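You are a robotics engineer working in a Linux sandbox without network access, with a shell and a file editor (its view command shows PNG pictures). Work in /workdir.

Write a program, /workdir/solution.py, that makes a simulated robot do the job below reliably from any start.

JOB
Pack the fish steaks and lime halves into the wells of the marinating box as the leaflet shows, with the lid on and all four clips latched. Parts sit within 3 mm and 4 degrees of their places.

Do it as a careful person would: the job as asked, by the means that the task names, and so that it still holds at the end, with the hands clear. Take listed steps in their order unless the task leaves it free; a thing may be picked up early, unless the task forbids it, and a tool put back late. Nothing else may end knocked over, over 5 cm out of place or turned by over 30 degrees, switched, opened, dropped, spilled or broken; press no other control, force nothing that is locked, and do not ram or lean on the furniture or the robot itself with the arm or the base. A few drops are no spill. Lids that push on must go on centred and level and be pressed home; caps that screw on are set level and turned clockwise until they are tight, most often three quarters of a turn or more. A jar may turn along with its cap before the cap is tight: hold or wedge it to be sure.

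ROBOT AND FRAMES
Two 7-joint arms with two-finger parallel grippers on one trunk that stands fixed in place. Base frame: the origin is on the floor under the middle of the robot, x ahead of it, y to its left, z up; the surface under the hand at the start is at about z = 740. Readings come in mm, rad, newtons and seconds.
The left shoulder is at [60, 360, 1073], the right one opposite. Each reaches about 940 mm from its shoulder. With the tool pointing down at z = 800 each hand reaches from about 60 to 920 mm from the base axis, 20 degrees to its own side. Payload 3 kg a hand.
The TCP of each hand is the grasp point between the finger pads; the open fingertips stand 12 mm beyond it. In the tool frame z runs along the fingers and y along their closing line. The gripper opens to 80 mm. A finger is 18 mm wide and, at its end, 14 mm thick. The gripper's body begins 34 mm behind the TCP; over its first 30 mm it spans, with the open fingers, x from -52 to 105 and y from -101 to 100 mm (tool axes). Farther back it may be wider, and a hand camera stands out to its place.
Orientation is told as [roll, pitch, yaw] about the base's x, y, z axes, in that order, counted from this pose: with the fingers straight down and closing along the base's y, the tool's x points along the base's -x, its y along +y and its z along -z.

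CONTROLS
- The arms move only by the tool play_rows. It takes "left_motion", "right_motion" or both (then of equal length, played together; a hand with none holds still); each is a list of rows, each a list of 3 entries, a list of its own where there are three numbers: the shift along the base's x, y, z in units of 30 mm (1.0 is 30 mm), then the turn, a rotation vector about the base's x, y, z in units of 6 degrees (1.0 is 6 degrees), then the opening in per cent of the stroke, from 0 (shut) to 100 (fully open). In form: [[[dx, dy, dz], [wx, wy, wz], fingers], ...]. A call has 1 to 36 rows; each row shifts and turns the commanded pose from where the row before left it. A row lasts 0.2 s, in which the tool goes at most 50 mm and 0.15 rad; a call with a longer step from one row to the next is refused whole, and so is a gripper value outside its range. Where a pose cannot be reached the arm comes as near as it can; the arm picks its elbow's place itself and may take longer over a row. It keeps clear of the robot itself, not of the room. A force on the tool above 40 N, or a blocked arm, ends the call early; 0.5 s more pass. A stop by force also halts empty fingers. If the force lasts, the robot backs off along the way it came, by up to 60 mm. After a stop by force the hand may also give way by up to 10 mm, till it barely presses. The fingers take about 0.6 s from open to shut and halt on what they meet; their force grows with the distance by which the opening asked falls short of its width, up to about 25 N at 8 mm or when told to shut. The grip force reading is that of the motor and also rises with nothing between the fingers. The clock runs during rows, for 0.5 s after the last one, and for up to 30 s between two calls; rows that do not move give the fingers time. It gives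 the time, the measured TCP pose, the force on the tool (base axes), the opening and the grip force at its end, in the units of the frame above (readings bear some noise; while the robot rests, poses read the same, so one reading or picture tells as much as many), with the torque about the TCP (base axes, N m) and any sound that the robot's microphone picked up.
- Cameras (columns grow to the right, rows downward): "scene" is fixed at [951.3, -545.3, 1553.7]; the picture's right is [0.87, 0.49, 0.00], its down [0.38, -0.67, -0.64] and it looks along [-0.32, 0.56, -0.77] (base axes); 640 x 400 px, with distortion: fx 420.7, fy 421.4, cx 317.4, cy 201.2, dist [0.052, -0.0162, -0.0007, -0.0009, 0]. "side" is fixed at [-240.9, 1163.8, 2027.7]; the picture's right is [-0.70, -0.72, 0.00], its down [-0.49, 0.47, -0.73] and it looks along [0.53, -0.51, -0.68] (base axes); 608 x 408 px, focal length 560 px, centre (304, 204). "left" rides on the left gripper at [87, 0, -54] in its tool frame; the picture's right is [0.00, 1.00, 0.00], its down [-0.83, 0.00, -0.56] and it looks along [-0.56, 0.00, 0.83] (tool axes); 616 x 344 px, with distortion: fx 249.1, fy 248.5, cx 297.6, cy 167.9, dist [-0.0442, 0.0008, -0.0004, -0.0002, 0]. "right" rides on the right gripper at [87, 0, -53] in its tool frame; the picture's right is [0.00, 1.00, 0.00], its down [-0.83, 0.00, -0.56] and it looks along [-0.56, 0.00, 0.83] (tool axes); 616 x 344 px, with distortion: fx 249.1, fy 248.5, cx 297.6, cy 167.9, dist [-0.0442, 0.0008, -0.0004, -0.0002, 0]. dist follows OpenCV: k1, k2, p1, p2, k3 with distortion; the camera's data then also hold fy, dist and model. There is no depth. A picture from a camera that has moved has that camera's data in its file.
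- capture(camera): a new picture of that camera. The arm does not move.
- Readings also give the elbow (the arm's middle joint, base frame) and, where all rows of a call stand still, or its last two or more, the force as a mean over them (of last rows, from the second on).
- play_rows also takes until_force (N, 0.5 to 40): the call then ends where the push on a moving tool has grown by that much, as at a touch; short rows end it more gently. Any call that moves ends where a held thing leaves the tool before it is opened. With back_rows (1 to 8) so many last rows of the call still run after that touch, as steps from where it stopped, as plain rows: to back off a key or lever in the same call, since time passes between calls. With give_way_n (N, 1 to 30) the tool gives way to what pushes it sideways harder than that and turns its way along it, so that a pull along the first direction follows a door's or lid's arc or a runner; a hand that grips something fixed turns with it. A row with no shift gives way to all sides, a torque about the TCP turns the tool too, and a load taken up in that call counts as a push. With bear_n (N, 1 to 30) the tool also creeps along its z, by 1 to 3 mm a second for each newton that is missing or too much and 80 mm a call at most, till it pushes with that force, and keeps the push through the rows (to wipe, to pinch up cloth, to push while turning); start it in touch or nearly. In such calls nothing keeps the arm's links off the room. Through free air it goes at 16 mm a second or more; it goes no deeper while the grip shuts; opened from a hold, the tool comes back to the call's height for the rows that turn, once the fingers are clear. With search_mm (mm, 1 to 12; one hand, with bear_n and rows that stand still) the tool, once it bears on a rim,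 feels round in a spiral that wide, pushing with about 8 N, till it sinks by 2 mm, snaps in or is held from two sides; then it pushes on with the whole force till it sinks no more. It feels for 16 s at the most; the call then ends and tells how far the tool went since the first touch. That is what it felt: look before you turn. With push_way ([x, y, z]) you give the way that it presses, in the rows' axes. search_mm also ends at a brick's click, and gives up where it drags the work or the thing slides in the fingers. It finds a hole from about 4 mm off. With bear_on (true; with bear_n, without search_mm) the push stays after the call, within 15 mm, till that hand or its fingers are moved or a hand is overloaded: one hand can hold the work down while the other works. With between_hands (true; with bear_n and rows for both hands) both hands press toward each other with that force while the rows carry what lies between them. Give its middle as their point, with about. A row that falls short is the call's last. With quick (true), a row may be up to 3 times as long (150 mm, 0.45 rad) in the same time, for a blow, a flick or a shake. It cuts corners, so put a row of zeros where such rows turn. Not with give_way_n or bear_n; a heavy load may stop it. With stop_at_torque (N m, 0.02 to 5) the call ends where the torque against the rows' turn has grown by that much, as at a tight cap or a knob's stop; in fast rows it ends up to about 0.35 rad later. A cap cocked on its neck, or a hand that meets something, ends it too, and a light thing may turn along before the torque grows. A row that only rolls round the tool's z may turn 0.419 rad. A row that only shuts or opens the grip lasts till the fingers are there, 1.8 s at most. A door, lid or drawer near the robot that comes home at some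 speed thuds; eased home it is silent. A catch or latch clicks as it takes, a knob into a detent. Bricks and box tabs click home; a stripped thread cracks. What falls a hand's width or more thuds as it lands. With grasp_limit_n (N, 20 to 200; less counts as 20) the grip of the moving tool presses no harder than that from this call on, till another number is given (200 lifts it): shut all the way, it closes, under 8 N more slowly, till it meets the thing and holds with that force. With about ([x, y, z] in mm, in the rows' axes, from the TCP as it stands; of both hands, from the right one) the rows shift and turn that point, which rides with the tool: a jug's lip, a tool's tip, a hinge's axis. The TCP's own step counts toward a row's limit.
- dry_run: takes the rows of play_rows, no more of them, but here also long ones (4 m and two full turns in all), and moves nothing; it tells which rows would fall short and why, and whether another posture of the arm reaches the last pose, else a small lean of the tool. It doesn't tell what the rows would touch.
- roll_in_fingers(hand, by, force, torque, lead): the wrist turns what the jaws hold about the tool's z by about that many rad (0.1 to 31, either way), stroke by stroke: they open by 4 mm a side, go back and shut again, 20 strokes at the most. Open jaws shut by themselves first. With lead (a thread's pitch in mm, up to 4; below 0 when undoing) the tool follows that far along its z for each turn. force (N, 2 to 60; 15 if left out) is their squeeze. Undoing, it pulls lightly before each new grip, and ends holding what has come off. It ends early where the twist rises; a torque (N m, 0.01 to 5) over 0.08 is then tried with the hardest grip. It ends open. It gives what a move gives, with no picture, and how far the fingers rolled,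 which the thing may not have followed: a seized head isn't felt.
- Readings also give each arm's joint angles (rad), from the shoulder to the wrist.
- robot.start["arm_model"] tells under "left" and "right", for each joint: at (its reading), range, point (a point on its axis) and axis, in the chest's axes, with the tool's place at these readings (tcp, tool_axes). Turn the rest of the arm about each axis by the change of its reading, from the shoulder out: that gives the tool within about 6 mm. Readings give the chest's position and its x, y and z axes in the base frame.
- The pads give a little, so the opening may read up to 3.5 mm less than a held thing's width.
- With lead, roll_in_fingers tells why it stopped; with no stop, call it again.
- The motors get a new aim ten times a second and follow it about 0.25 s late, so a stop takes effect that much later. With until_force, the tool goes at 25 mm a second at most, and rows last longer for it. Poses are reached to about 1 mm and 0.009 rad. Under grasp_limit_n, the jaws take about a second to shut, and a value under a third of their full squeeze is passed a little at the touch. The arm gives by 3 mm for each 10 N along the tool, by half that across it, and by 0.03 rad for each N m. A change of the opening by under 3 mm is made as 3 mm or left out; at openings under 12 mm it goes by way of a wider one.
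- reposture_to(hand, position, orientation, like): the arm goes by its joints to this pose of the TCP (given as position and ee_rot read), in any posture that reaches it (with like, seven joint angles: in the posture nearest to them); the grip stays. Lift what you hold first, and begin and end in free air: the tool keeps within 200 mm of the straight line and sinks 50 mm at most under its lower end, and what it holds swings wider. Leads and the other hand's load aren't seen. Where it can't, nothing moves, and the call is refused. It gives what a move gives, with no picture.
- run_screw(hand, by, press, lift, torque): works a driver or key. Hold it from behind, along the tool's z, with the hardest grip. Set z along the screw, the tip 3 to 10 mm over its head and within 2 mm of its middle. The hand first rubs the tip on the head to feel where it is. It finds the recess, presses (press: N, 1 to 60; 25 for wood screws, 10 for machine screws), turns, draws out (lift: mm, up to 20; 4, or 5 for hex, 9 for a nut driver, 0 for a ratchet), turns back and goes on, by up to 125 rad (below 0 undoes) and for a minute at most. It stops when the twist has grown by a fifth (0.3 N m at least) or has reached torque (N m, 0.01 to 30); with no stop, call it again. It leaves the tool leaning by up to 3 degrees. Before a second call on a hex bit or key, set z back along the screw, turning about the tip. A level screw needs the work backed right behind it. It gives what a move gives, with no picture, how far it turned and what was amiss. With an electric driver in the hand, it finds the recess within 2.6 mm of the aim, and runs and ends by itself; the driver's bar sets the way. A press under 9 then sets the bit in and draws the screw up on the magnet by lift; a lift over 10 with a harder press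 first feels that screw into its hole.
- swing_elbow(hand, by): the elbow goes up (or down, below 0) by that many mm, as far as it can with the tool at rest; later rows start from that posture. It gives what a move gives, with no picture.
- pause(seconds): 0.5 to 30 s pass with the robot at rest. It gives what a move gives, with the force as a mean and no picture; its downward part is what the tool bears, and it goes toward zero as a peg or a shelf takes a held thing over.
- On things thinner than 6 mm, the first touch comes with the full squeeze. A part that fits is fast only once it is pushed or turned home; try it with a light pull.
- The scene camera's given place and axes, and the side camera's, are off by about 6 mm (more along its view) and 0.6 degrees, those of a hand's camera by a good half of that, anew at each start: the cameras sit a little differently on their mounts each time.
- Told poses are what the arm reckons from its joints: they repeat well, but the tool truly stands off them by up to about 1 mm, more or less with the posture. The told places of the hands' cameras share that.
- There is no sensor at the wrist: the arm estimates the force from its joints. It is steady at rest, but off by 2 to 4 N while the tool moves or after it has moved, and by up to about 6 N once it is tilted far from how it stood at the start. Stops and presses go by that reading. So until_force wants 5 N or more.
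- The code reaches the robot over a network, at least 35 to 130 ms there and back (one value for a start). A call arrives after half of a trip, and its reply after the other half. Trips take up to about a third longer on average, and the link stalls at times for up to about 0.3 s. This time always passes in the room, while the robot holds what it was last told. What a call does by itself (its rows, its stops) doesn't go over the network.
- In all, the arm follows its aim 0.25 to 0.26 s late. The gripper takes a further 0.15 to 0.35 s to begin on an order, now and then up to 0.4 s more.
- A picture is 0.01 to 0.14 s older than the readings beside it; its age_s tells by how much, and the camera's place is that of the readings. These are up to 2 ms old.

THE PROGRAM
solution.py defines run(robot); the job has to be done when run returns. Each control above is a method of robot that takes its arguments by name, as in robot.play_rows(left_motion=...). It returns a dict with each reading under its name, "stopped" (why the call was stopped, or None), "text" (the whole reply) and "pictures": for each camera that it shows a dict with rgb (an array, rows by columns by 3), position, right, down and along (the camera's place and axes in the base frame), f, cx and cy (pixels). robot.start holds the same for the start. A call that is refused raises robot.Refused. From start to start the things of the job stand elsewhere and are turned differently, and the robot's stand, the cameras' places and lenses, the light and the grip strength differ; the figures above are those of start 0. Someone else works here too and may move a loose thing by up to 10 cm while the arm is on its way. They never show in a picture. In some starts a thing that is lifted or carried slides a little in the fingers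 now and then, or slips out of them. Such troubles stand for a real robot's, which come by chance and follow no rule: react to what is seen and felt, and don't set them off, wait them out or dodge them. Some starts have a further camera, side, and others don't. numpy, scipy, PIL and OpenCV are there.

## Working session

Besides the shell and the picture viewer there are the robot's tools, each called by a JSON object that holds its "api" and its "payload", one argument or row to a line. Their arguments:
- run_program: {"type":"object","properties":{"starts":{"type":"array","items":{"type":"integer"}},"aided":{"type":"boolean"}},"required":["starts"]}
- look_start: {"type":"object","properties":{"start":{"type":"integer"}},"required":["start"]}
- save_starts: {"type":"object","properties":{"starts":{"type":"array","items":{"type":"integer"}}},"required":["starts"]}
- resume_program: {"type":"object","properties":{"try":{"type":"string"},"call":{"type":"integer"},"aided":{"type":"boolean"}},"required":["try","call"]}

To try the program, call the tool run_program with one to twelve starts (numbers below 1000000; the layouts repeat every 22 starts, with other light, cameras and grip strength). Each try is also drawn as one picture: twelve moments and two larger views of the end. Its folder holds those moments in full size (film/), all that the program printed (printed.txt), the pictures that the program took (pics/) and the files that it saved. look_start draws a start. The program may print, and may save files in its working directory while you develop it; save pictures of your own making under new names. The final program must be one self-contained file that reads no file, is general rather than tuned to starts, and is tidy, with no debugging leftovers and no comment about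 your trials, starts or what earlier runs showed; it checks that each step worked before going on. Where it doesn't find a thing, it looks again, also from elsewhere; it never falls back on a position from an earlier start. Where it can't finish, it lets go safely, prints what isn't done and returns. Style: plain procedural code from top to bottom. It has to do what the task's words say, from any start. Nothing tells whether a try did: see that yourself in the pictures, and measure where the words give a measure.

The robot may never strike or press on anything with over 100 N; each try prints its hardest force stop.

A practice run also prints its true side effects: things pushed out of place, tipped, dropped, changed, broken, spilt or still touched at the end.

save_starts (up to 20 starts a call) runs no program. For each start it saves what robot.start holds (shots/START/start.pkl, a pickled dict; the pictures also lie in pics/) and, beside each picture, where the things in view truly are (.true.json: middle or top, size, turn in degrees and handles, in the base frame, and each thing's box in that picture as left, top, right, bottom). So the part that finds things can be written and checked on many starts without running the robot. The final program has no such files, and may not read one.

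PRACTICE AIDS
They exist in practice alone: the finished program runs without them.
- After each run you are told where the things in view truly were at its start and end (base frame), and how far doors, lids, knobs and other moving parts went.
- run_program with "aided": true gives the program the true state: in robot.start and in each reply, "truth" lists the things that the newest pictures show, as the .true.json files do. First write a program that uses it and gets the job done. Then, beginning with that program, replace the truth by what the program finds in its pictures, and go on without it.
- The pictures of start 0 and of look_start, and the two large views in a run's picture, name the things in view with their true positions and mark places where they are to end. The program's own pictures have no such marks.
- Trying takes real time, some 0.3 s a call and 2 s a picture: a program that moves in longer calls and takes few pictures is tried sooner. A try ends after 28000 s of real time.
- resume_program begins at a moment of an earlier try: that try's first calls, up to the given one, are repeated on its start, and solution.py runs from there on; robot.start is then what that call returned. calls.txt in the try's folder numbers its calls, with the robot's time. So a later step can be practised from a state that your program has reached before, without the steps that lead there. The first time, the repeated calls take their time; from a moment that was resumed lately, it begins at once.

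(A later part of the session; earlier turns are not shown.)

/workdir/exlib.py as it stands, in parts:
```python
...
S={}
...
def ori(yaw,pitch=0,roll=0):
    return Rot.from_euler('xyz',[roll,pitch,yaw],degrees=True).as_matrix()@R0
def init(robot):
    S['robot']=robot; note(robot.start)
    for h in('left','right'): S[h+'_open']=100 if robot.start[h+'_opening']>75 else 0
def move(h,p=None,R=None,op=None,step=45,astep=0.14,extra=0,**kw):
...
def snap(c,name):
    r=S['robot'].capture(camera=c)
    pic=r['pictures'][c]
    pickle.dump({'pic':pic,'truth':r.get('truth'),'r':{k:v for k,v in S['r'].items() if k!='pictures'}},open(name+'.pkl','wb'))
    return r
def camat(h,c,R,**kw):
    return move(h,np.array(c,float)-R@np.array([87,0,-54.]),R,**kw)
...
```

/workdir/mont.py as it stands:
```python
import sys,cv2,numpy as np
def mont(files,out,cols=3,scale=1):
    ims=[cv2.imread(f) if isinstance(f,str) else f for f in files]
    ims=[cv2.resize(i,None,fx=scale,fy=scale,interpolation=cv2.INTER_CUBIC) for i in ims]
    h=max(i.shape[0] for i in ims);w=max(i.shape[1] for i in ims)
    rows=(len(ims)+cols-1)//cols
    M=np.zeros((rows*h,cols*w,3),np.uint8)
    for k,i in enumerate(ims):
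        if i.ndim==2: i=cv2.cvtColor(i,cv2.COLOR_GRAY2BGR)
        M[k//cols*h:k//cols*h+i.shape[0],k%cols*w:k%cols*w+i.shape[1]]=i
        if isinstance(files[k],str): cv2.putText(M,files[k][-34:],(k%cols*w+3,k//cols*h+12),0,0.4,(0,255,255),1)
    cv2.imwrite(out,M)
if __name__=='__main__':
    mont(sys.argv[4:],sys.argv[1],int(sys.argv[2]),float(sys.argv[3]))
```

```bash
cd /workdir && cat src/b_vision.py && cat off.py && cat t1.py
```

```text
# ---------------------------------------------------------------- what things look like

PALE, FLESH, BLUE, ZEST, ANY_COLOUR = range(5)  # what falls off across an edge


def edge_rows(outline, shade, levels, hole=False):
    """Edge samples: three points, a normal, the side that shows and the shade.

    levels holds (growth, height) pairs of the outline. The camera sees the outermost of them,
    or the innermost where the outline is that of a hole.
    """
    points, normals = outline
    levels = (levels * 3)[:3]
    choices = [at_height(points + growth * normals, z) for growth, z in levels]
    outward = at_height(-normals if hole else normals, 0)
    return np.hstack(choices + [outward, np.full((len(points), 1), shade)])


def band_rows(outline, shade, width, heights):
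    """Both edges of a narrow band along an outline."""
    return np.vstack([edge_rows(outline, shade, [(side * width / 2, z) for z in heights], side < 0)
                      for side in (1, -1)])


RIM_EDGES = band_rows(rectangle(*RIM_HALF, 14, 5), PALE, 2.6, [RIM - 0.4])
RING_EDGES = np.vstack([band_rows(oval(44, 31, 44, well), PALE, 2.8, [10]) for well in WELLS])
EDGES = {
    "box": np.vstack([RIM_EDGES, RING_EDGES]),
    "deck": np.vstack([edge_rows(rectangle(123.5, 88.5, 14, 6), PALE, [(0, 3.5), (0, 1)])]
                      + [edge_rows(oval(42.5, 29.5, 44, well), PALE, [(-1, 4.5), (0, 9)], True)
                         for well in WELLS]),
    "lid": np.vstack([band_rows(rectangle(122, 87, 12, 5), BLUE, 3, [0, 6]),
                      edge_rows(oval(14, 14, 32), BLUE, [(0, 31), (0, 10)])]),
    "steak": np.vstack([edge_rows(oval(38, 24, 64), FLESH, [(-0.3, 16), (-1.5, 18)]),
                        edge_rows(oval(38, 24, 64), ANY_COLOUR, [(0, 16), (-1.2, 18), (-0.3, 1.5)])]),
    "lime": edge_rows(oval(17.8, 17.8, 48), ZEST, [(0, 20), (-1.5, 11), (-5, 4)]),
}


def in_oval(x, y, a, b):
    return (x / a) ** 2 + (y / b) ** 2 < 1


def in_rectangle(x, y, a, b):
    return (abs(x) < a) & (abs(y) < b)


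def pattern(kind, x, y):
    """A thing seen from above: (height, colour, where it shows, where it does not)."""
    if kind == "steak":
        return [(18, "flesh", in_oval(x, y, 36, 22), in_oval(x, y, 49, 35) & ~in_oval(x, y, 40, 26))]
    if kind == "lime":
        return [(20, "lime", in_oval(x, y, 16, 16), in_oval(x, y, 30, 30) & ~in_oval(x, y, 21, 21))]
    if kind == "deck":
        wells = in_oval(abs(x) - WELLS[0][0], abs(y) - WELLS[0][1], 41, 28)
        plate = in_rectangle(x, y, 123, 88) & ~wells
        return [(6, "marinade", wells, plate), (4, "white", plate, in_rectangle(x, y, 135, 100) & ~plate)]
    if kind == "lid":
        seal = in_rectangle(x, y, 124.5, 89.5) & ~in_rectangle(x, y, 119.5, 84.5)
        knob = in_oval(x, y, 14, 14)
        return [(3, "blue", seal, in_rectangle(x, y, 135, 100) & ~seal),
                (21, "blue", knob, in_oval(x, y, 40, 40) & ~knob)]
    if kind == "box":
        inside = in_rectangle(x, y, *RIM_HALF)
        around = in_rectangle(x, y, *(RIM_HALF + 15)) & ~inside
        clips = in_rectangle(abs(x) - 158, y, 13, 15) | in_rectangle(x, abs(y) - 123, 15, 13)
        return [(RIM, "warm", inside, around), (45, "blue", clips, in_rectangle(x, y, 185, 150) & ~clips)]
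    sheet = in_rectangle(x - 20, y, 20, 210)
    return [(0, "white", sheet, in_rectangle(x + 15, y, 15, 210)),
            (0, "table", in_rectangle(x - 5, y, 35, 260) & ~sheet, sheet)]


PATTERN_RADIUS = {"steak": 50, "lime": 31, "deck": 170, "lid": 170, "box": 240, "leaflet": 265}


# ---------------------------------------------------------------- pictures

def table_gain(pictures):
    """Channel gains that bring the green table top to a standard colour."""
    pixels = np.vstack([cv2.blur(p["rgb"].astype(np.float32), (7, 7))[::3, ::3].reshape(-1, 3)
                        for p in pictures]) + 0.5
    red, blue = np.log(pixels[:, ::2] / pixels[:, 1:2]).T
    green = (abs(red + blue + 0.45) < 0.16) & (abs(red - blue) < 0.5) & (pixels[:, 1] > 35)
    return (np.array([0.8, 1.0, 0.82]) / np.median(pixels[green if green.any() else ...], 0)).astype(np.float32)


def develop(view):
    """Add the colour masks and the edge shades to a view."""
    if "shades" in view:
        return view
    rgb = cv2.GaussianBlur(view["rgb"] * STATE["gain"][view["hand"]], (0, 0), 0.8)
    r, g, b = rgb.transpose(2, 0, 1)
    red, blue = np.log((r + 0.02) / (g + 0.02)), np.log((b + 0.02) / (g + 0.02))
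    view["masks"] = {
        "flesh": (red > 0.13) & (red < 0.5) & (blue > -0.62) & (g > 0.25),
        "lime": (red > -0.3) & (red < 0.08) & (blue < -0.36) & (g > 0.45),
        "marinade": red > 0.45,
        "white": (abs(red) < 0.1) & (abs(blue + 0.09) < 0.12) & (g > 0.85),
        "blue": blue - red > 0.25,
        "warm": (red > 0.12) | ((red > -0.06) & (g > 0.9)),
        "table": (abs(red + 0.23) < 0.11) & (abs(blue + 0.2) < 0.1),
    }
    flesh = cv2.morphologyEx(np.clip(np.minimum(r - g, g - 0.5 * r), -0.03, None), cv2.MORPH_OPEN,
                             cv2.getStructuringElement(cv2.MORPH_ELLIPSE, (5, 5)))
    view["shades"] = np.dstack([b, 3 * flesh, b - r, g - 1.15 * b])
    view["balanced"] = rgb
    return view


def camera_of(view):
    """The camera's true place, and its axes as rows: right, down, along."""
    mount = STATE["mount"][view["hand"]]
    axes = np.array([view["right"], view["down"], view["along"]])
    return view["position"] + mount[:3] @ axes, rotation(mount[3:]) @ axes


def project(view, points):
    """Pixels of points; points far off the camera's axis land outside of the picture."""
    place, axes = camera_of(view)
    seen = (points - place) @ axes.T
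    depth = np.maximum(seen[..., 2], 1.0)
    x, y = np.clip(seen[..., 0] / depth, -1.8, 1.8), np.clip(seen[..., 1] / depth, -1.5, 1.5)
    k1, k2, p1, p2, k3 = view.get("dist", np.zeros(5))
    r2 = x * x + y * y
    radial = 1 + r2 * (k1 + r2 * (k2 + r2 * k3))
    u = x * radial + 2 * p1 * x * y + p2 * (r2 + 2 * x * x)
    v = y * radial + p1 * (r2 + 2 * y * y) + 2 * p2 * x * y
    return np.stack([u * view["f"] + view["cx"], v * view.get("fy", view["f"]) + view["cy"]], -1)


def sample(image, pixels):
    return cv2.remap(image.astype(np.float32, copy=False), pixels.astype(np.float32), None, cv2.INTER_LINEAR)


def open_area(view):
    """The part of a picture that is clear of its border and of the fingers."""
    area = np.zeros(view["rgb"].shape[:2], np.float32)
    area[4:-4, 4:-4] = 1
    for side in (1, -1):
        corners = [(x, side * (view["opening"] / 2 + y), z) for x in (-13, 13)
                   for y, z in ((-2, -15), (17, -15), (-2, 7), (8, 34), (32, 34))]
        pixels = project(view, to_world(view["hand_pose"], corners))
        cv2.fillConvexPoly(area, cv2.convexHull(pixels.astype(np.int32)), 0)
    return area


def visible(view, points):
    """Whether points are in the picture, and hidden by neither the fingers nor the box's walls."""
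    shown = sample(open_area(view), project(view, points)) > 0.99
    for box in things_of("box"):
        local, eye = to_local(box["pose"], points), to_local(box["pose"], camera_of(view)[0])
        up = np.clip((RIM - 2 - local[..., 2:]) / np.maximum(eye[2] - local[..., 2:], 1), 0, 1)
        inside = [(abs((local + share * up * (eye - local))[..., :2]) < RIM_HALF).all(-1)
                  for share in (0, 0.5, 1)]
        shown &= (inside[0] == inside[1]) & (inside[0] == inside[2])
    return shown


def colour_map(views, colour, points):
    """For each point: 1 where the views show that colour, -1 where they show another, else 0."""
    votes, count = 0.0, 0.0
    for view in views:
        shown = visible(view, points)
        votes = votes + shown * (2 * sample(develop(view)["masks"][colour], project(view, points)) - 1)
        count = count + shown
    return (votes / np.maximum(count, 1)).astype(np.float32)


def spot(kind, views, around, radius, count=1):
    """Rough poses, standing at the height of around, where the views match a kind's pattern.

    Gives (score, pose) pairs, the best first; a score of 1 is a perfect match in full view.
    """
    size = PATTERN_RADIUS[kind]
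    cell = 3.0 if radius + size > 320 else 2.0
    half, reach = int(size / cell), int(radius / cell)
    grid = np.moveaxis(np.mgrid[-half - reach:half + reach + 1, -half - reach:half + reach + 1], 0, -1) * cell
    patch = grid[reach:reach + 2 * half + 1, reach:reach + 2 * half + 1]
    maps = [colour_map(views, colour, at_height(grid + around[:2], around[2] + height))
            for height, colour, _, _ in pattern(kind, *np.zeros((2, 1)))]
    best, best_yaw = np.full((2, 2 * reach + 1, 2 * reach + 1), -1.0)
    yaws = {"lime": [0], "steak": range(0, 180, 10), "leaflet": range(-30, 31, 2)}.get(kind, range(0, 180, 2))
    for yaw in yaws:
        score = 0.0
        for seen, (_, _, yes, no) in zip(maps, pattern(kind, patch @ unit(yaw), patch @ unit(yaw + 90))):
            weights = (yes / yes.sum() - no / no.sum()) / (2 * len(maps))
            score = score + cv2.matchTemplate(seen, weights.astype(np.float32), cv2.TM_CCORR)
        best_yaw[score > best] = yaw
        best = np.maximum(best, score)
    places = grid[half:-half, half:-half] + around[:2]
    found = []
    for _ in range(count):
        peak = np.unravel_index(best.argmax(), best.shape)
        found.append((best[peak], make_pose(*places[peak], around[2], best_yaw[peak])))
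        best[np.linalg.norm(places - places[peak], axis=-1) < 0.88 * size] = -1
    return found


# ---------------------------------------------------------------- fitting edges

def edges_of(thing):
    if thing["kind"] == "box" and things_of("deck", packed=True):
        return RIM_EDGES
    return EDGES[thing["kind"]]


def match_edges(view, thing, span):
    """Search across each visible edge sample, span pixels to either side.

    Gives the samples in the thing's frame, their normals in the picture, the pixels found and
    whether the edge there is distinct.
    """
    rows, pose = edges_of(thing), thing["pose"]
    choices, outward, shade = rows[:, :9].reshape(-1, 3, 3), rows[:, 9:12], rows[:, 12].astype(int)
    pixels = project(view, to_world(pose, choices))
    along = project(view, to_world(pose, choices[:, 0] + 0.1 * np.cross([0, 0, 1], outward))) - pixels[:, 0]
    normals = along[:, ::-1] * (-1, 1) / np.maximum(np.linalg.norm(along, axis=1, keepdims=True), 1e-9)
    outermost = np.arange(len(rows)), np.einsum("nkj,nj->nk", pixels, normals).argmax(1)
    points, pixels = choices[outermost], pixels[outermost]
    keep = visible(view, to_world(pose, points)[None])[0] & ((shade != ANY_COLOUR) | (span <= 3))
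    if not keep.any():
        return points[keep], normals[keep], pixels[keep], keep[keep]
    points, pixels, normals, shade = points[keep], pixels[keep], normals[keep], shade[keep]

    steps = np.arange(-span - 1.5, span + 1.6, 0.5)
    lines = [pixels[:, None] + normals[:, None] * steps[:, None] + aside * normals[:, None, ::-1] * (1, -1)
             for aside in (-1.5, 0, 1.5)]
    shades = np.mean([sample(develop(view)["shades"], line) for line in lines], 0)
    colours = np.mean([sample(view["balanced"], line) for line in lines], 0)
    falls = np.dstack([shades[:, :-4] - shades[:, 4:], np.linalg.norm(colours[:, :-4] - colours[:, 4:], axis=2)])
    each = np.arange(len(points))
    clear = sample(open_area(view), lines[1][:, 2:-2]) > 0
    fall, steps = falls[each, :, shade] * clear, steps[3:-3]
    before, here, after = fall[:, :-2], fall[:, 1:-1], fall[:, 2:]
    merit = np.sqrt(np.maximum(here, 0)) * (here >= before) * (here > after) * (1 - 0.5 * (steps / span) ** 2)
    peak = each, merit.argmax(1)
    bend = np.minimum(before[peak] - 2 * here[peak] + after[peak], -1e-6)
    offset = steps[peak[1]] + np.clip(0.25 * (before[peak] - after[peak]) / bend, -0.5, 0.5)
    return points, normals, pixels + normals * offset[:, None], (here[peak] > 0.04) & (merit[peak] > 0)


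def fit(things, views, freedom, spans=(8, 6, 4, 3, 2.5, 2.5), mount_freedom=0.0):
    """Move the things, and the camera on its mount, till their edges lie on those in the views.

    freedom tells how far each number of a pose may be expected to move. Gives for each thing
    the share of its visible edge that matches, and the share of its edge that is visible.
    """
    unknowns = [thing["pose"] for thing in things] + [STATE["mount"][views[0]["hand"]]]
    scale = np.concatenate([freedom] * len(things) + [mount_freedom * np.array([4, 4, 4, 0.4, 0.4, 0.4])])
    moved = np.zeros(len(scale))
    pairs = list(itertools.product(things, views))
    for span in spans:
        matches = [match_edges(view, thing, span) for thing, view in pairs]
        distinct = np.concatenate([match[3] for match in matches])
        misfit = edge_misfit(pairs, matches)
        slopes = np.zeros((len(misfit), len(scale)))
        for k in np.flatnonzero(scale):
            unknowns[k // 6][k % 6] += 0.01
            slopes[:, k] = (edge_misfit(pairs, matches) - misfit) / 0.01 * scale[k]
            unknowns[k // 6][k % 6] -= 0.01
        step = np.zeros(len(scale))
        for width in (span / 2, span / 3, span / 4, span / 4):
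            weights = 0.5 * distinct / (1 + ((misfit + slopes @ step) / width) ** 2) ** 2
            step = -np.linalg.solve(slopes.T * weights @ slopes + np.eye(len(scale)),
                                    slopes.T * weights @ misfit + moved)
        moved += step
        for unknown, change in zip(unknowns, (step * scale).reshape(-1, 6)):
            unknown += change
    good = distinct & (abs(edge_misfit(pairs, matches)) < 1.2)
    owner = np.concatenate([np.full(len(match[0]), k // len(views)) for k, match in enumerate(matches)])
    return [(good[owner == k].sum() / max((owner == k).sum(), 1), (owner == k).sum() / len(edges_of(thing)))
            for k, thing in enumerate(things)]


def edge_misfit(pairs, matches):
    return np.concatenate([((project(view, to_world(thing["pose"], points)) - found) * normals).sum(1)
                           for (thing, view), (points, normals, found, _) in zip(pairs, matches)])


import glob,pickle,json,time,sys
exec(''.join(open(f).read() for f in sorted(glob.glob('/workdir/src/*.py'))))
from mont import mont
from scipy.spatial.transform import Rotation as Rot
np.set_printoptions(precision=2,suppress=True,linewidth=200)
def reset():
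    STATE.update(mount={h:np.zeros(6) for h in('left','right')},gain={}); THINGS.clear()
def mkview(pic,r,h):
    T=np.eye(4);T[:3,:3]=Rot.from_euler('xyz',r[h+'_ee_rot']).as_matrix();T[:3,3]=r[h+'_position']
    return dict(pic,hand=h,opening=r[h+'_opening'],hand_pose=pose_of(T))
def oldview(f,h='left'):
    d=pickle.load(open(f,'rb')); return mkview(d['pic'],d['r'],h)
def new(kind,*p,packed=False):
    return dict(kind=kind,pose=make_pose(*p),packed=packed)
def draw(view,things,s=2,crop=None):
    im=cv2.resize(np.clip(view['rgb']*STATE['gain'][view['hand']]*150,0,255).astype(np.uint8)[:,:,::-1],None,fx=s,fy=s,interpolation=cv2.INTER_CUBIC)
    for t in things:
        P,N,F,ok=match_edges(view,t,2.5); U=project(view,to_world(t['pose'],P))
        for u,f,o,n in zip(U,F,ok,N):
            g=o and abs((u-f)@n)<1.2
            cv2.circle(im,tuple(np.round((u+.5)*s-.5).astype(int).tolist()),1,(0,255,0) if g else (255,0,255),-1)
    if crop:
        c=(project(view,things[0]['pose'][:3]+[0,0,10])*s).astype(int); im=np.pad(im,((crop,crop),(crop,crop),(0,0)));c=np.clip(c,0,[616*s,344*s]); im=im[c[1]:c[1]+2*crop,c[0]:c[0]+2*crop]
    return np.ascontiguousarray(im)
from off import *
reset(); E='runs/004_start2/';D='runs/006_start2/'
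V=[oldview(E+n+'.pkl') for n in('box0','box1','box2')]+[oldview(D+n+'.pkl') for n in('g0','g1')]
STATE['gain']['left']=table_gain([oldview(E+n+'.pkl') for n in('box0','deck0','lid0')])
t=time.time();f=spot('box',V[:1],make_pose(500,300,740),200);print(f,time.time()-t)
box=dict(kind='box',pose=f[0][1],packed=False);THINGS.append(box)
t=time.time();print(fit([box],V,[9,9,0,9,0,0],(12,10,8,6,4,3,2.5,2.5),1),box['pose'],STATE['mount'],time.time()-t)
ims=[]
for v in V:
    b=dict(box,pose=box['pose'].copy()); print(fit([b],[v],[9,9,3,9,0,0]),b['pose'])
ims+= [draw(V[1],[box],1.5)]
for kind,n,p in (('deck',E+'deck1',(351,603,740)),('deck',D+'deck_a',(351,603,740)),('deck',D+'deck_b',(351,603,740)),('deck',D+'deck_c',(493,288,818)),('deck',D+'deck_e',(493,288,772)),('lid',E+'lid0',(654,608,740)),('lid',D+'lid_a',(654,608,740)),('lid',D+'lid_b',(654,608,740)),('lid',D+'lid_c',(493,288,819)),('lid',D+'lid_f',(494,288,800))):
    v=oldview(n+'.pkl'); s,q=spot(kind,[v],make_pose(*p),30)[0]; t=dict(kind=kind,pose=q.copy()); print(n,round(s,2),q[:4],np.array(fit([t],[v],[9,9,3,9,2,2])),t['pose'])
    if n[-2:] in('_c',) or n[-1]=='f': ims.append(draw(v,[t],1.5))
mont(ims,'tmp/m.png',2); ims=[]
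for kind,n,p in (('steak','d0',(578,285,809)),('steak','d1',(411,293,809)),('steak','g0',(579,284,746)),('steak','g1',(411,294,746)),('lime','lime_a0',(259,179,744)),('lime','lime_b0',(259,179,840)),('lime','lime_c0',(469,338,795)),('lime','lime_d1',(519,240,776))):
    v=oldview(D+n+'.pkl'); s,q=spot(kind,[v],make_pose(*p),30)[0]; t=dict(kind=kind,pose=q.copy())
    if n[0]=='d': t['pose'][4:]=v['hand_pose'][4:]
    print(n,round(s,2),q[:4],np.array(fit([t],[v],[9,9,3,9,1,1])),t['pose']); ims.append(draw(v,[t],3,240))
mont(ims,'tmp/m2.png',4)
```

```bash
cd /workdir && cat exlib.py && cat tr.py && cat vis.py && cat mont.py && ls runs/*
```

```text
import numpy as np, cv2, pickle
from scipy.spatial.transform import Rotation as Rot
R0=np.diag([-1.,1.,-1.])
S={}
def note(r):
    S['r']=r; return r
def pose(h):
    r=S['r']
    return np.array(r[h+'_position'],float), Rot.from_euler('xyz',r[h+'_ee_rot']).as_matrix()@R0
def ori(yaw,pitch=0,roll=0):
    return Rot.from_euler('xyz',[roll,pitch,yaw],degrees=True).as_matrix()@R0
def init(robot):
    S['robot']=robot; note(robot.start)
    for h in('left','right'): S[h+'_open']=100 if robot.start[h+'_opening']>75 else 0
def move(h,p=None,R=None,op=None,step=45,astep=0.14,extra=0,**kw):
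    p0,Ra=S.get(h+'cmd') or pose(h)
    if p is None:p=p0
    if R is None:R=Ra
    if op is not None:S[h+'_open']=op
    d=np.array(p,float)-p0; w=Rot.from_matrix(R@Ra.T).as_rotvec()
    n=int(max(1,np.ceil(np.linalg.norm(d)/step),np.ceil(np.linalg.norm(w)/astep)))
    rows=[[list(d/n/30),list(np.degrees(w)/n/6),S[h+'_open']]]*n+[[[0,0,0],[0,0,0],S[h+'_open']]]*extra
    while rows:
        r=note(S['robot'].play_rows(**{h+'_motion':rows[:36]},**kw)); rows=rows[36:]
        if r['stopped']: print('STOP',r['stopped'][:90]);break
    q,Rb=pose(h); S[h+'cmd']=None if r['stopped'] else (np.array(p,float),R)
    snd=[l for l in r['text'].split('\n') if l.startswith('heard')]
    if snd: print(snd)
    if S.get('quiet'): return r
    print(h,'->',np.round(p,1),'at',q,'aerr',round(np.degrees(Rot.from_matrix(R@Rb.T).magnitude()),2),'F',r[h+'_ft_force'],'op',r[h+'_opening'],r[h+'_finger_force'],'t',r['t'])
    return r
def snap(c,name):
    r=S['robot'].capture(camera=c)
    pic=r['pictures'][c]
    pickle.dump({'pic':pic,'truth':r.get('truth'),'r':{k:v for k,v in S['r'].items() if k!='pictures'}},open(name+'.pkl','wb'))
    return r
def camat(h,c,R,**kw):
    return move(h,np.array(c,float)-R@np.array([87,0,-54.]),R,**kw)
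def tru(r,name,near=None):
    L=[t for t in (r['truth']['things'] if isinstance(r['truth'],dict) else r['truth']) if name in t['name']]
    if near is not None: L.sort(key=lambda t:np.hypot(t['centre'][0]-near[0],t['centre'][1]-near[1]))
    return L[0] if L else None
def sh(t): return None if t is None else [t[k] for k in t if k in('centre','yaw','tilt','foot_top_z','now')]
def loc(c,yaw,x,y,z):
    a=np.radians(yaw); return np.array([c[0]+x*np.cos(a)-y*np.sin(a),c[1]+x*np.sin(a)+y*np.cos(a),z])
def fine(h,p,R,**kw):
    return move(h,p,R,extra=2,**kw)
def grip(h,mm,n=5,**kw):
    S[h+'_open']=mm/0.8
    r=note(S['robot'].play_rows(**{h+'_motion':[[[0,0,0],[0,0,0],mm/0.8]]*n},**kw))
    print('grip',mm,r[h+'_opening'],r[h+'_finger_force'],r[h+'_position'],r[h+'_ft_force'],r['stopped'],[l for l in r['text'].split('\n') if 'sound' in l])
    return r
import json,glob,pickle,numpy as np
def truth(i):
    T={}
    for f in glob.glob(f'shots/{i}/pics/*.true.json'):
        for t in json.load(open(f))['things']:
            T[(t['name'],tuple(t.get('centre',t.get('top',[]))))]=t
    return list(T.values())
if __name__=='__main__':
  names=set()
  for i in range(22):
    s=pickle.load(open(f'shots/{i}/start.pkl','rb'))
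    T=truth(i)
    o=f"{i} cams={len(s['pictures'])} ch={s['chest position']} sh={s['arm_model']['left']['point'][0]} "
    for n in ['steel marinating box','white upper deck','clear box lid','small steel dish']:
        for t in T:
            if t['name']==n: o+=f" {n.split()[-1]}={[int(v) for v in t['centre']]},{int(t['yaw'])}"
    print(o)
    print('     ',[(int(t['centre'][0]),int(t['centre'][1]),int(t['yaw']),t['tilt']) for t in T if 'fish' in t['name']])
    names|={(t['name'],tuple(t.get('size',[]))) for t in T}
  print(names)
import numpy as np, cv2, pickle, json
from scipy.spatial.transform import Rotation as Rot
def load(f):
    if f.endswith('.pkl'): return pickle.load(open(f,'rb'))['pic']
    p=json.load(open(f.replace('.png','.json'))); p={k:(np.array(v) if isinstance(v,list) else v) for k,v in p.items()}
    p['rgb']=cv2.imread(f)[:,:,::-1].copy(); return p
def project(pic,P,cal=None):
    A=np.array([pic['right'],pic['down'],pic['along']]); q=(np.asarray(P,float)-pic['position'])@A.T
    if cal is not None: q=(q-cal[:3])@Rot.from_rotvec(cal[3:]).as_matrix()
    x=q[...,0]/q[...,2];y=q[...,1]/q[...,2]
    k1,k2,p1,p2,k3=pic.get('dist',np.zeros(5)); r2=x*x+y*y; g=1+r2*(k1+r2*(k2+r2*k3))
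    u=x*g+2*p1*x*y+p2*(r2+2*x*x); v=y*g+p1*(r2+2*y*y)+2*p2*x*y
    return np.stack([u*pic['f']+pic['cx'],v*pic.get('fy',pic['f'])+pic['cy']],-1)
def ortho(pic,c,yaw,z,w,h,s=3,cal=None,grid=10):
    X,Y=np.meshgrid(np.arange(-w*s,w*s+1)/s,-np.arange(-h*s,h*s+1)/s)
    a=np.radians(yaw)
    P=np.stack([c[0]+X*np.cos(a)-Y*np.sin(a),c[1]+X*np.sin(a)+Y*np.cos(a),0*X+z],-1)
    uv=project(pic,P,cal).astype(np.float32)
    im=cv2.remap(pic['rgb'][:,:,::-1].copy(),uv[...,0],uv[...,1],cv2.INTER_CUBIC)
    if grid:
        for gx in range(-(w//grid)*grid,w+1,grid):
            for gy in range(-(h//grid)*grid,h+1,grid):
                cv2.circle(im,(int((gx+w)*s),int((h-gy)*s)),2 if gx%50==0 and gy%50==0 else 0,(0,255,255),-1)
    return im
def plane(pic,o,ex,ey,xr,yr,s=4,grid=10,cal=None,gain=1):
    X,Y=np.meshgrid(np.arange(xr[0]*s,xr[1]*s+1)/s,np.arange(yr[1]*s,yr[0]*s-1,-1)/s)
    P=np.array(o,float)+X[...,None]*np.array(ex)+Y[...,None]*np.array(ey)
    uv=project(pic,P,cal).astype(np.float32)
    im=cv2.remap(np.clip(pic['rgb'][:,:,::-1]*float(gain),0,255).astype(np.uint8),uv[...,0],uv[...,1],cv2.INTER_CUBIC)
    for gx in range(-300,301,grid):
        for gy in range(-300,301,grid):
            cv2.circle(im,(int((gx-xr[0])*s),int((yr[1]-gy)*s)),3 if gx%50==0 and gy%50==0 else 1,(0,255,255) if gx or gy else (0,0,255),-1)
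    return im
import sys,cv2,numpy as np
def mont(files,out,cols=3,scale=1):
    ims=[cv2.imread(f) if isinstance(f,str) else f for f in files]
    ims=[cv2.resize(i,None,fx=scale,fy=scale,interpolation=cv2.INTER_CUBIC) for i in ims]
    h=max(i.shape[0] for i in ims);w=max(i.shape[1] for i in ims)
    rows=(len(ims)+cols-1)//cols
    M=np.zeros((rows*h,cols*w,3),np.uint8)
    for k,i in enumerate(ims):
        if i.ndim==2: i=cv2.cvtColor(i,cv2.COLOR_GRAY2BGR)
        M[k//cols*h:k//cols*h+i.shape[0],k%cols*w:k%cols*w+i.shape[1]]=i
        if isinstance(files[k],str): cv2.putText(M,files[k][-34:],(k%cols*w+3,k//cols*h+12),0,0.4,(0,255,255),1)
    cv2.imwrite(out,M)
if __name__=='__main__':
    mont(sys.argv[4:],sys.argv[1],int(sys.argv[2]),float(sys.argv[3]))
runs/003_start1:
pics

runs/004_start2:
box0.pkl
box1.pkl
box2.pkl
calls.txt
deck0.pkl
deck1.pkl
film
film.png
fish0.pkl
fish1.pkl
leaf0.pkl
leaf1.pkl
leaf2.pkl
leaf3.pkl
lid0.pkl
lid1.pkl
pics
printed.txt
solution.py

runs/005_start2:
a0.pkl
a1.pkl
b0.pkl
b1.pkl
c0.pkl
c1.pkl
calls.txt
d0.pkl
d1.pkl
e0.pkl
e1.pkl
f0.pkl
f1.pkl
film
film.png
g0.pkl
g1.pkl
pics
printed.txt
scene0.pkl
scene1.pkl
side0.pkl
side1.pkl
solution.py

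runs/006_start2:
calls.txt
clip.pkl
d0.pkl
d1.pkl
deck_a.pkl
deck_b.pkl
deck_c.pkl
deck_d.pkl
deck_e.pkl
deck_f.pkl
e0.pkl
e1.pkl
f0.pkl
f1.pkl
film
film.png
g0.pkl
g1.pkl
hand.pkl
hand2.pkl
lid_a.pkl
lid_b.pkl
lid_c.pkl
lid_d.pkl
lid_e.pkl
lid_f.pkl
lime_a0.pkl
lime_a1.pkl
lime_b0.pkl
lime_b1.pkl
lime_c0.pkl
lime_c1.pkl
lime_d0.pkl
lime_d1.pkl
pics
printed.txt
solution.py

runs/007_start2:
c_back.pkl
c_fron.pkl
c_left.pkl
c_righ.pkl
calls.txt
d_back.pkl
d_fron.pkl
d_left.pkl
d_righ.pkl
film
film.png
lid_g.pkl
pics
printed.txt
solution.py
x.pkl

runs/008_start0:
calls.txt
film
film.png
k-45.pkl
k-60.pkl
k-75.pkl
k-90.pkl
k30.pkl
l0.pkl
pics
printed.txt
s0.pkl
solution.py
```

View /workdir/start0/pics/000_scene.png

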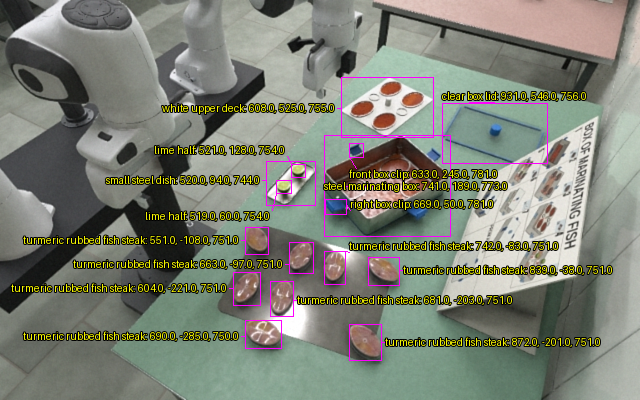

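```bash
cd /workdir && python3 tr.py | cut -c1-260 && cat shots/0/pics/000_scene.true.json | head -c 3500
```

```text
0 cams=4 ch=[-0.1, 0.0, 1073.0] sh=[60.0, 360.0, 0.0]  box=[741, 189, 773],-118 deck=[608, 525, 755],-104 lid=[931, 546, 756],180 dish=[520, 94, 744],-92
      [(551, -108, -30, 0), (604, -221, -84, 0), (663, -97, -82, 0), (690, -285, -174, 3), (742, -83, -71, 0), (681, -203, -71, 0), (839, -38, 168, 0), (872, -201, 161, 0)]
1 cams=4 ch=[-0.1, 0.1, 1073.2] sh=[60.0, 360.0, 0.0]  box=[742, 275, 773],47 deck=[585, 622, 755],-93 lid=[832, 701, 756],-113 dish=[519, 217, 744],-97
      [(517, 17, 1, 0), (499, -89, -127, 4), (622, 45, -90, 0), (629, -85, -96, 0), (704, 30, -79, 0), (709, -82, -92, 0), (832, 40, -10, 3), (818, -96, 111, 0)]
2 cams=4 ch=[0.1, 0.1, 1073.0] sh=[60.0, 360.0, 0.0]  box=[494, 289, 773],27 deck=[351, 603, 755],-112 lid=[654, 608, 756],1
      [(249, -4, 93, 0), (281, -181, 89, 0), (368, -99, 107, 0), (517, -248, -73, 0), (618, -56, 52, 0), (603, 88, 23, 0), (734, -103, -71, 0), (395, 91, 166, 0)]
3 cams=4 ch=[0.0, -0.0, 1073.1] sh=[60.0, 360.0, 0.0]  box=[681, 160, 773],11 deck=[505, 472, 755],90 lid=[755, 579, 756],68 dish=[462, 128, 744],-89
      [(462, -50, -8, 0), (483, -203, 19, 0), (673, -185, 114, 0), (715, -309, -6, 0), (675, -70, -160, 0), (813, -15, -102, 0), (867, -118, -169, 0), (586, -196, -101, 0), (610, -125, -90, 0)]
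4 cams=4 ch=[-0.1, -0.0, 1073.1] sh=[60.0, 360.0, 0.0]  box=[733, 225, 773],-77 deck=[531, 570, 755],94 lid=[753, 531, 756],-93
      [(547, -119, 117, 0), (446, -271, 54, 0), (814, 28, -175, 0), (643, -327, 52, 2), (628, -92, -99, 0), (841, -111, 79, 0), (719, -133, -81, 0), (753, -232, 161, 0), (599, -189, -90, 0)]
5 cams=4 ch=[0.0, -0.0, 1073.2] sh=[60.0, 360.0, 0.0]  box=[681, 176, 773],71 deck=[534, 620, 755],-95 lid=[853, 520, 756],-75
      [(457, -51, 14, 0), (487, -208, 67, 0), (569, -85, -95, 0), (868, -173, 170, 0), (650, -68, -81, 0), (599, -253, 84, 2), (730, -70, -81, 0), (686, -187, -92, 0), (610, -125, -90, 0)]
6 cams=4 ch=[-0.0, 0.1, 1073.1] sh=[60.0, 360.0, 0.0]  box=[701, 174, 773],92 deck=[596, 571, 755],87 lid=[878, 607, 756],44
      [(671, -318, 18, 0), (551, -270, 85, 2), (866, -42, -55, 0), (533, -40, 7, 0), (928, -226, -116, 0), (731, -169, 80, 0), (780, -70, -81, 0), (503, -148, -58, 0), (660, -125, -90, 0)]
7 cams=4 ch=[0.2, 0.0, 1073.0] sh=[60.0, 360.0, 0.0]  box=[742, 238, 773],-145 deck=[601, 555, 755],-97 lid=[880, 667, 756],80 dish=[520, 196, 744],-85
      [(530, -233, -174, 3), (495, -123, -10, 0), (608, -35, -90, 0), (700, -34, 97, 0), (480, -27, -79, 5), (887, -75, 82, 0), (785, 31, 6, 0), (724, -177, -124, 0), (651, -90, -87, 0)]
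8 cams=4 ch=[-0.2, 0.2, 1073.1] sh=[60.0, 360.0, 0.0]  box=[758, 126, 773],-108 deck=[568, 438, 755],86 lid=[781, 431, 756],-92 dish=[512, 113, 744],-83
      [(510, -152, 78, 0), (538, -366, 79, 2), (654, -169, 111, 0), (634, -301, 97, 0), (775, -164, 8, 0), (769, -286, -162, 0), (911, -165, 114, 0), (779, -379, -10, 0), (655, -226, -88, 0)]
9 cams=4 ch=[-0.0, -0.1, 1073.1] sh=[60.0, 360.0, 0.0]  box=[742, 191, 773],-168 deck=[603, 485, 755],-173 lid=[859, 515, 756],-95 dish=[522, 104, 744],-100
      [(711, -2, 128, 0), (517, -189, -70, 0), (686, -311, -154, 3), (607, -82, -151, 0), (783, -184, 61, 0), (578, -304, -22, 3), (888, -167, 166, 0), (791, -298, 163, 4), (660, -175, -90, 0)]
10 cams=4 ch=[-0.1, -0.1, 1073.0] sh=[60.0, 360.0, 0.0]  box=[695, 225, 773],-107 deck=[564, 573, 755],-98 lid=[824, 601, 756],-92
      [(521, -207, 115, 0), (435, -247, 82, 4), (666, -287, 136, 0), (628, -106, -125, 0), (795, -38, -106, 3), (903, -132, -87, 0), (716, -14, 81, 0), (511, -99, -90, 0)]
11 cams=4 ch=[0.1, 0.0, 1073.0] sh=[60.0, 360.0, 0.0]  box=[646, 192, 773],-23 deck=[472, 512, 755],-91 lid=[832, 526, 756],69
      [(423, -131, -174, 0), (378, -254, 81, 3), (517, 6, 1, 3), (520, -180, -98, 0), (677, -300, 155, 0), (600, -181, -95, 0), (715, -6, 77, 3), (768, -124, -117, 0), (560, -125, -90, 0)]
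12 cams=4 ch=[-0.0, 0.1, 1072.9] sh=[60.0, 360.0, 0.0]  box=[630, 326, 773],-91 deck=[560, 639, 755],-84 lid=[848, 748, 756],-3
      [(693, -39, 86, 0), (464, -96, 121, 0), (630, 69, 162, 0), (564, -141, 82, 2), (876, -17, 34, 0), (579, -50, 149, 0), (785, 262, 56, 0), (740, 53, -20, 0), (605, -12, -93, 0)]
13 cams=4 ch=[-0.1, 0.0, 1072.9] sh=[60.0, 360.0, 0.0]  box=[630, 151, 773],-114 deck=[530, 507, 755],-88 lid=[850, 503, 756],78
      [(396, -108, 126, 0), (504, -308, 113, 2), (505, -77, 46, 0), (398, -356, 92, 0), (798, -308, 40, 0), (600, -231, -95, 0), (667, -81, 63, 0), (595, -337, 64, 0), (560, -175, -90, 0)]
14 cams=4 ch=[0.0, 0.0, 1072.9] sh=[60.0, 360.0, 0.0]  box=[639, 269, 773],93 deck=[551, 596, 755],-90 lid=[850, 618, 756],-51 dish=[473, 208, 744],-98
      [(742, 56, -158, 3), (475, -42, 122, 0), (563, 4, 81, 0), (501, -267, -179, 0), (650, -18, -81, 0), (627, -209, 53, 2), (737, -146, 10, 0), (841, -77, -80, 0), (610, -75, -90, 0)]
15 cams=4 ch=[-0.1, 0.1, 1073.0] sh=[60.0, 360.0, 0.0]  box=[619, 197, 773],104 deck=[498, 620, 755],-99 lid=[768, 522, 756],173
      [(442, -63, -89, 0), (432, -171, -99, 0), (551, -88, 13, 0), (512, -178, -103, 0), (716, -90, -79, 0), (725, -180, 160, 3), (502, -260, 178, 3), (702, -279, 106, 2)]
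16 cams=4 ch=[-0.0, 0.1, 1073.1] sh=[60.0, 360.0, 0.0]  box=[694, 266, 773],1 deck=[571, 530, 755],-93 lid=[820, 642, 756],-104
      [(572, -80, 76, 0), (446, -127, -118, 0), (784, -77, -37, 3), (626, 105, 26, 0), (650, -18, -81, 0), (786, 34, -144, 3), (679, -262, 63, 0), (845, -197, 45, 0), (610, -75, -90, 0)]
17 cams=4 ch=[0.0, -0.0, 1072.9] sh=[60.0, 360.0, 0.0]  box=[669, 240, 773],86 deck=[616, 552, 755],-83 lid=[875, 528, 756],3
      [(435, -54, 159, 3), (440, -177, 90, 5), (557, -147, -71, 0), (491, -297, -51, 0), (675, 9, 13, 4), (647, -261, 112, 2), (832, 45, 118, 0), (835, -121, -170, 0), (608, -118, -89, 0)]
18 cams=4 ch=[-0.1, -0.1, 1073.1] sh=[60.0, 360.0, 0.0]  box=[652, 185, 773],-85 deck=[557, 473, 755],-83 lid=[833, 508, 756],-168
      [(514, -213, 76, 0), (607, -106, -109, 0), (832, -280, -151, 2), (634, -338, -87, 2), (803, -7, 3, 0), (821, -160, 23, 3), (719, -111, 122, 0), (614, -248, 8, 0)]
19 cams=4 ch=[-0.0, 0.1, 1072.8] sh=[60.0, 360.0, 0.0]  box=[703, 207, 773],-103 deck=[598, 551, 755],-95 lid=[864, 537, 756],-167 dish=[515, 174, 744],-83
      [(518, -73, -9, 0), (491, -289, 56, 4), (573, -147, -178, 0), (657, -241, 34, 0), (623, -36, 122, 2), (895, -210, 84, 0), (813, -59, -97, 0), (818, -273, -100, 0), (660, -175, -90, 0)]
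20 cams=4 ch=[-0.1, 0.1, 1072.9] sh=[60.0, 360.0, 0.0]  box=[645, 291, 773],-82 deck=[534, 592, 755],-98 lid=[886, 619, 756],-59
      [(442, -10, 169, 3), (529, -127, 39, 0), (570, -18, -92, 0), (820, 166, -94, 0), (653, 17, -82, 0), (625, -154, -111, 0), (731, 62, 81, 2), (749, -90, -116, 0)]
21 cams=4 ch=[-0.1, 0.1, 1073.0] sh=[60.0, 360.0, 0.0]  box=[720, 316, 773],179 deck=[655, 605, 755],-77 lid=[903, 637, 756],-87 dish=[514, 190, 744],-85
      [(620, -239, 160, 0), (814, 38, 81, 0), (719, -181, -2, 0), (620, -80, -98, 0), (696, 68, 18, 0), (700, -81, -95, 0), (490, 35, -157, 3), (810, -133, -71, 0)]
{('back box clip', ()), ('small steel dish', (150.0, 70.0, 8.0)), ('lime half', (36.0, 35.0, 20.0)), ('front box clip', ()), ('white upper deck', (247.0, 177.0, 30.0)), ('steel marinating box', (256.0, 186.0, 66.0)), ('turmeric rubbed fish steak', (76.0, 48.0,
{"time_s": 0.0, "things": [{"name": "steel marinating box", "centre": [741.0, 189.0, 773.0], "size": [256.0, 186.0, 66.0], "yaw": -118.0, "tilt": 0, "foot_top_z": [740.0, 806.0], "box": [324, 135, 450, 236]}, {"name": "white upper deck", "centre": [608.0, 525.0, 755.0], "size": [247.0, 177.0, 30.0], "yaw": -104.0, "tilt": 0, "foot_top_z": [740.0, 770.0], "box": [341, 77, 433, 137]}, {"name": "clear box lid", "centre": [931.0, 546.0, 756.0], "size": [258.0, 188.0, 32.0], "yaw": 180.0, "tilt": 0, "foot_top_z": [740.0, 772.0], "box": [442, 103, 547, 163]}, {"name": "turmeric rubbed fish steak", "centre": [551.0, -108.0, 751.0], "size": [76.0, 48.0, 18.0], "yaw": -30.0, "tilt": 0, "foot_top_z": [742.0, 760.0], "box": [245, 227, 268, 254]}, {"name": "turmeric rubbed fish steak", "centre": [604.0, -221.0, 751.0], "size": [76.0, 48.0, 18.0], "yaw": -84.0, "tilt": 0, "foot_top_z": [742.0, 760.0], "box": [233, 272, 260,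 305]}, {"name": "turmeric rubbed fish steak", "centre": [663.0, -97.0, 751.0], "size": [76.0, 48.0, 18.0], "yaw": -82.0, "tilt": 0, "foot_top_z": [742.0, 760.0], "box": [289, 242, 313, 273]}, {"name": "turmeric rubbed fish steak", "centre": [690.0, -285.0, 750.0], "size": [76.0, 48.0, 18.0], "yaw": -174.0, "tilt": 3, "foot_top_z": [740.0, 761.0], "box": [245, 320, 281, 348]}, {"name": "turmeric rubbed fish steak", "centre": [742.0, -83.0, 751.0], "size": [76.0, 48.0, 18.0], "yaw": -71.0, "tilt": 0, "foot_top_z": [742.0, 760.0], "box": [324, 251, 345, 284]}, {"name": "turmeric rubbed fish steak", "centre": [681.0, -203.0, 751.0], "size": [76.0, 48.0, 18.0], "yaw": -71.0, "tilt": 0, "foot_top_z": [742.0, 760.0], "box": [270, 281, 293, 316]}, {"name": "turmeric rubbed fish steak", "centre": [839.0, -38.0, 751.0], "size": [76.0, 48.0, 18.0], "yaw": 168.0, "tilt": 0, "foot_top_z": [742.0, 760.0], "box": [368, 257, 399, 285]}, {"name": "turmeric rubbed fish steak", "centre": [872.0, -201.0, 751.0], "size": [76.0, 48.0, 18.0], "yaw": 161.0, "tilt": 0, "foot_top_z": [742.0, 760.0], "box": [349, 324, 381, 360]}, {"name": "lime half", "centre": [521.0, 128.0, 754.0], "size": [36.0, 35.0, 20.0], "yaw": -92.0, "tilt": 0, "foot_top_z": [744.0, 764.0], "box": [291, 164, 305, 177]}, {"name": "lime half", "centre": [519.0, 60.0, 754.0], "size": [36.0, 35.0, 20.0], "yaw": -92.0, "tilt": 0, "foot_top_z": [744.0, 764.0], "box": [276, 180, 291, 193]}, {"name": "front box clip", "centre": [633.0, 245.0, 781.0], "handles": [[624.0, 250.0, 777.0]], "moves": "turns", "axis": [-0.46, -0.89, 0.0], "pivot": [655.0, 234.0, 773.0], "now": 70.0, "shut_open": [0.0, 70.0], "box": [349, 143, 363, 157]}, {"name": "small steel dish", "centre": [520.0, 94.0, 744.0], "size": [150.0, 70.0, 8.0], "yaw": -92.0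, "tilt": 0, "foot_top_z": [740.0, 748.0], "box": [266, 161, 315, 205]}, {"name": "right box clip", "centre": [669.0, 50.0, 781.0], "handles": [[664.0, 40.0, 777.0]], "moves": "turns", "axis": [0.89, -0.46, 0.0], "pivot": [680.0, 71.0, 773.0], "now": 70.0, "shut_open": [0.0, 70.0], "box": [325, 199, 346, 214]}]}
```

```bash
cd /workdir && cat > ex6.py <<'EOF'

def lookat(h,target,yaw,pitch,dist,name):
    R=ori(yaw,pitch)
    along=R@np.array([-0.56,0,0.83])
    c=np.array(target,float)-along*dist
    camat(h,c,R,extra=2); snap(h,name)
def run(robot):
    init(robot); S['quiet']=1
    h='left'
    k=0
    for yaw,pitch in((0,20),(60,10),(-60,20),(-120,10),(-180,20)):
        lookat(h,(494,289,760),yaw,pitch,290,f'box{k}');k+=1
    k=0
    for yaw,pitch in((-170,20),(-90,20),(-10,20),(70,20)):
        lookat(h,(351,603,745),yaw,pitch,270,f'deck{k}');k+=1
    move(h,(420,200,1000),ori(40,10))
    k=0
    for yaw,pitch,d in((60,25,190),(0,25,190),(-60,25,190),(-120,25,190),(-180,25,190),(-194,0,170),(-104,0,170),(-14,0,170)):
        lookat(h,(395,91,750),yaw,pitch,d,f'sa{k}');k+=1
    move(h,(500,100,950),ori(-14,10))
    k=0
    for yaw,pitch,d in((23,25,190),(-67,25,190),(-157,25,190),(-157,0,170),(23,0,170)):
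        lookat(h,(603,88,750),yaw,pitch,d,f'sb{k}');k+=1
    move(h,(400,150,950),ori(0,10))
    k=0
    for yaw,pitch,d in((30,0,170),(-40,0,170),(-110,0,170),(-180,0,170),(-180,25,190),(-110,25,190)):
        lookat(h,(259,179,760),yaw,pitch,d,f'lime{k}');k+=1
EOF
cat exlib.py ex6.py > solution.py
```

```text
(no output)
```

{"api": "run_program", "payload": {
  "starts": [2],
  "aided": true
}}

```text
start 2: the program ran to its end; ended at 86 s after 59 calls; force stops 0; side effects: none; picture: runs/009_start2/film.png
truly, at the start (base frame, mm): steel marinating box middle [494.0, 289.0, 773.0], turned 27.0 degrees; white upper deck middle [351.0, 603.0, 755.0], turned -112.0 degrees; clear box lid middle [654.0, 608.0, 756.0], turned 1.0 degrees; turmeric rubbed fish steak middle [249.0, -4.0, 751.0], turned 93.0 degrees; turmeric rubbed fish steak middle [281.0, -181.0, 751.0], turned 89.0 degrees; turmeric rubbed fish steak middle [368.0, -99.0, 751.0], turned 107.0 degrees; turmeric rubbed fish steak middle [517.0, -248.0, 749.0], turned -73.0 degrees; turmeric rubbed fish steak middle [618.0, -56.0, 749.0], turned 52.0 degrees; turmeric rubbed fish steak middle [603.0, 88.0, 749.0], turned 23.0 degrees; turmeric rubbed fish steak middle [734.0, -103.0, 749.0], turned -71.0 degrees; turmeric rubbed fish steak middle [395.0, 91.0, 749.0], turned 166.0 degrees; lime half middle [259.0, 179.0, 754.0], turned -90.0 degrees; lime half middle [259.0, 111.0, 754.0], turned -90.0 degrees; right box clip middle [634.0, 360.0, 781.0], turned to 70.0 degrees (shut 0.0, open 70.0); leaflet middle [812.0, 241.0, 873.0], turned -90.0 degrees; front box clip middle [549.0, 180.0, 781.0], turned to 70.0 degrees (shut 0.0, open 70.0)
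truly, at the end (base frame, mm): steel marinating box middle [494.0, 289.0, 773.0], turned 27.0 degrees; white upper deck middle [351.0, 603.0, 755.0], turned -112.0 degrees; clear box lid middle [654.0, 608.0, 756.0], turned 1.0 degrees; turmeric rubbed fish steak middle [249.0, -4.0, 751.0], turned 93.0 degrees; turmeric rubbed fish steak middle [281.0, -181.0, 751.0], turned 89.0 degrees; turmeric rubbed fish steak middle [368.0, -99.0, 751.0], turned 107.0 degrees; turmeric rubbed fish steak middle [517.0, -248.0, 749.0], turned -73.0 degrees; turmeric rubbed fish steak middle [618.0, -56.0, 749.0], turned 52.0 degrees; turmeric rubbed fish steak middle [603.0, 88.0, 749.0], turned 23.0 degrees; turmeric rubbed fish steak middle [734.0, -103.0, 749.0], turned -71.0 degrees; turmeric rubbed fish steak middle [395.0, 91.0, 749.0], turned 166.0 degrees; lime half middle [259.0, 179.0, 754.0], turned -90.0 degrees; lime half middle [259.0, 111.0, 754.0], turned -90.0 degrees; small steel dish middle [259.0, 145.0, 744.0], turned -90.0 degrees; left box clip middle [354.0, 218.0, 781.0], turned to 70.0 degrees (shut 0.0, open 70.0); front box clip middle [549.0, 180.0, 781.0], turned to 70.0 degrees (shut 0.0, open 70.0)
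truly, parts that move: right box clip turns from 0 (shut) to 70 (open) degrees: 70 at the start, 70 to 70 on the way, 70 at the end; front box clip turns from 0 (shut) to 70 (open) degrees: 70 at the start, 70 to 70 on the way, 70 at the end; back box clip turns from 0 (shut) to 70 (open) degrees: 70 at the start, 70 to 70 on the way, 70 at the end; left box clip turns from 0 (shut) to 70 (open) degrees: 70 at the start, 70 to 70 on the way, 70 at the end
```

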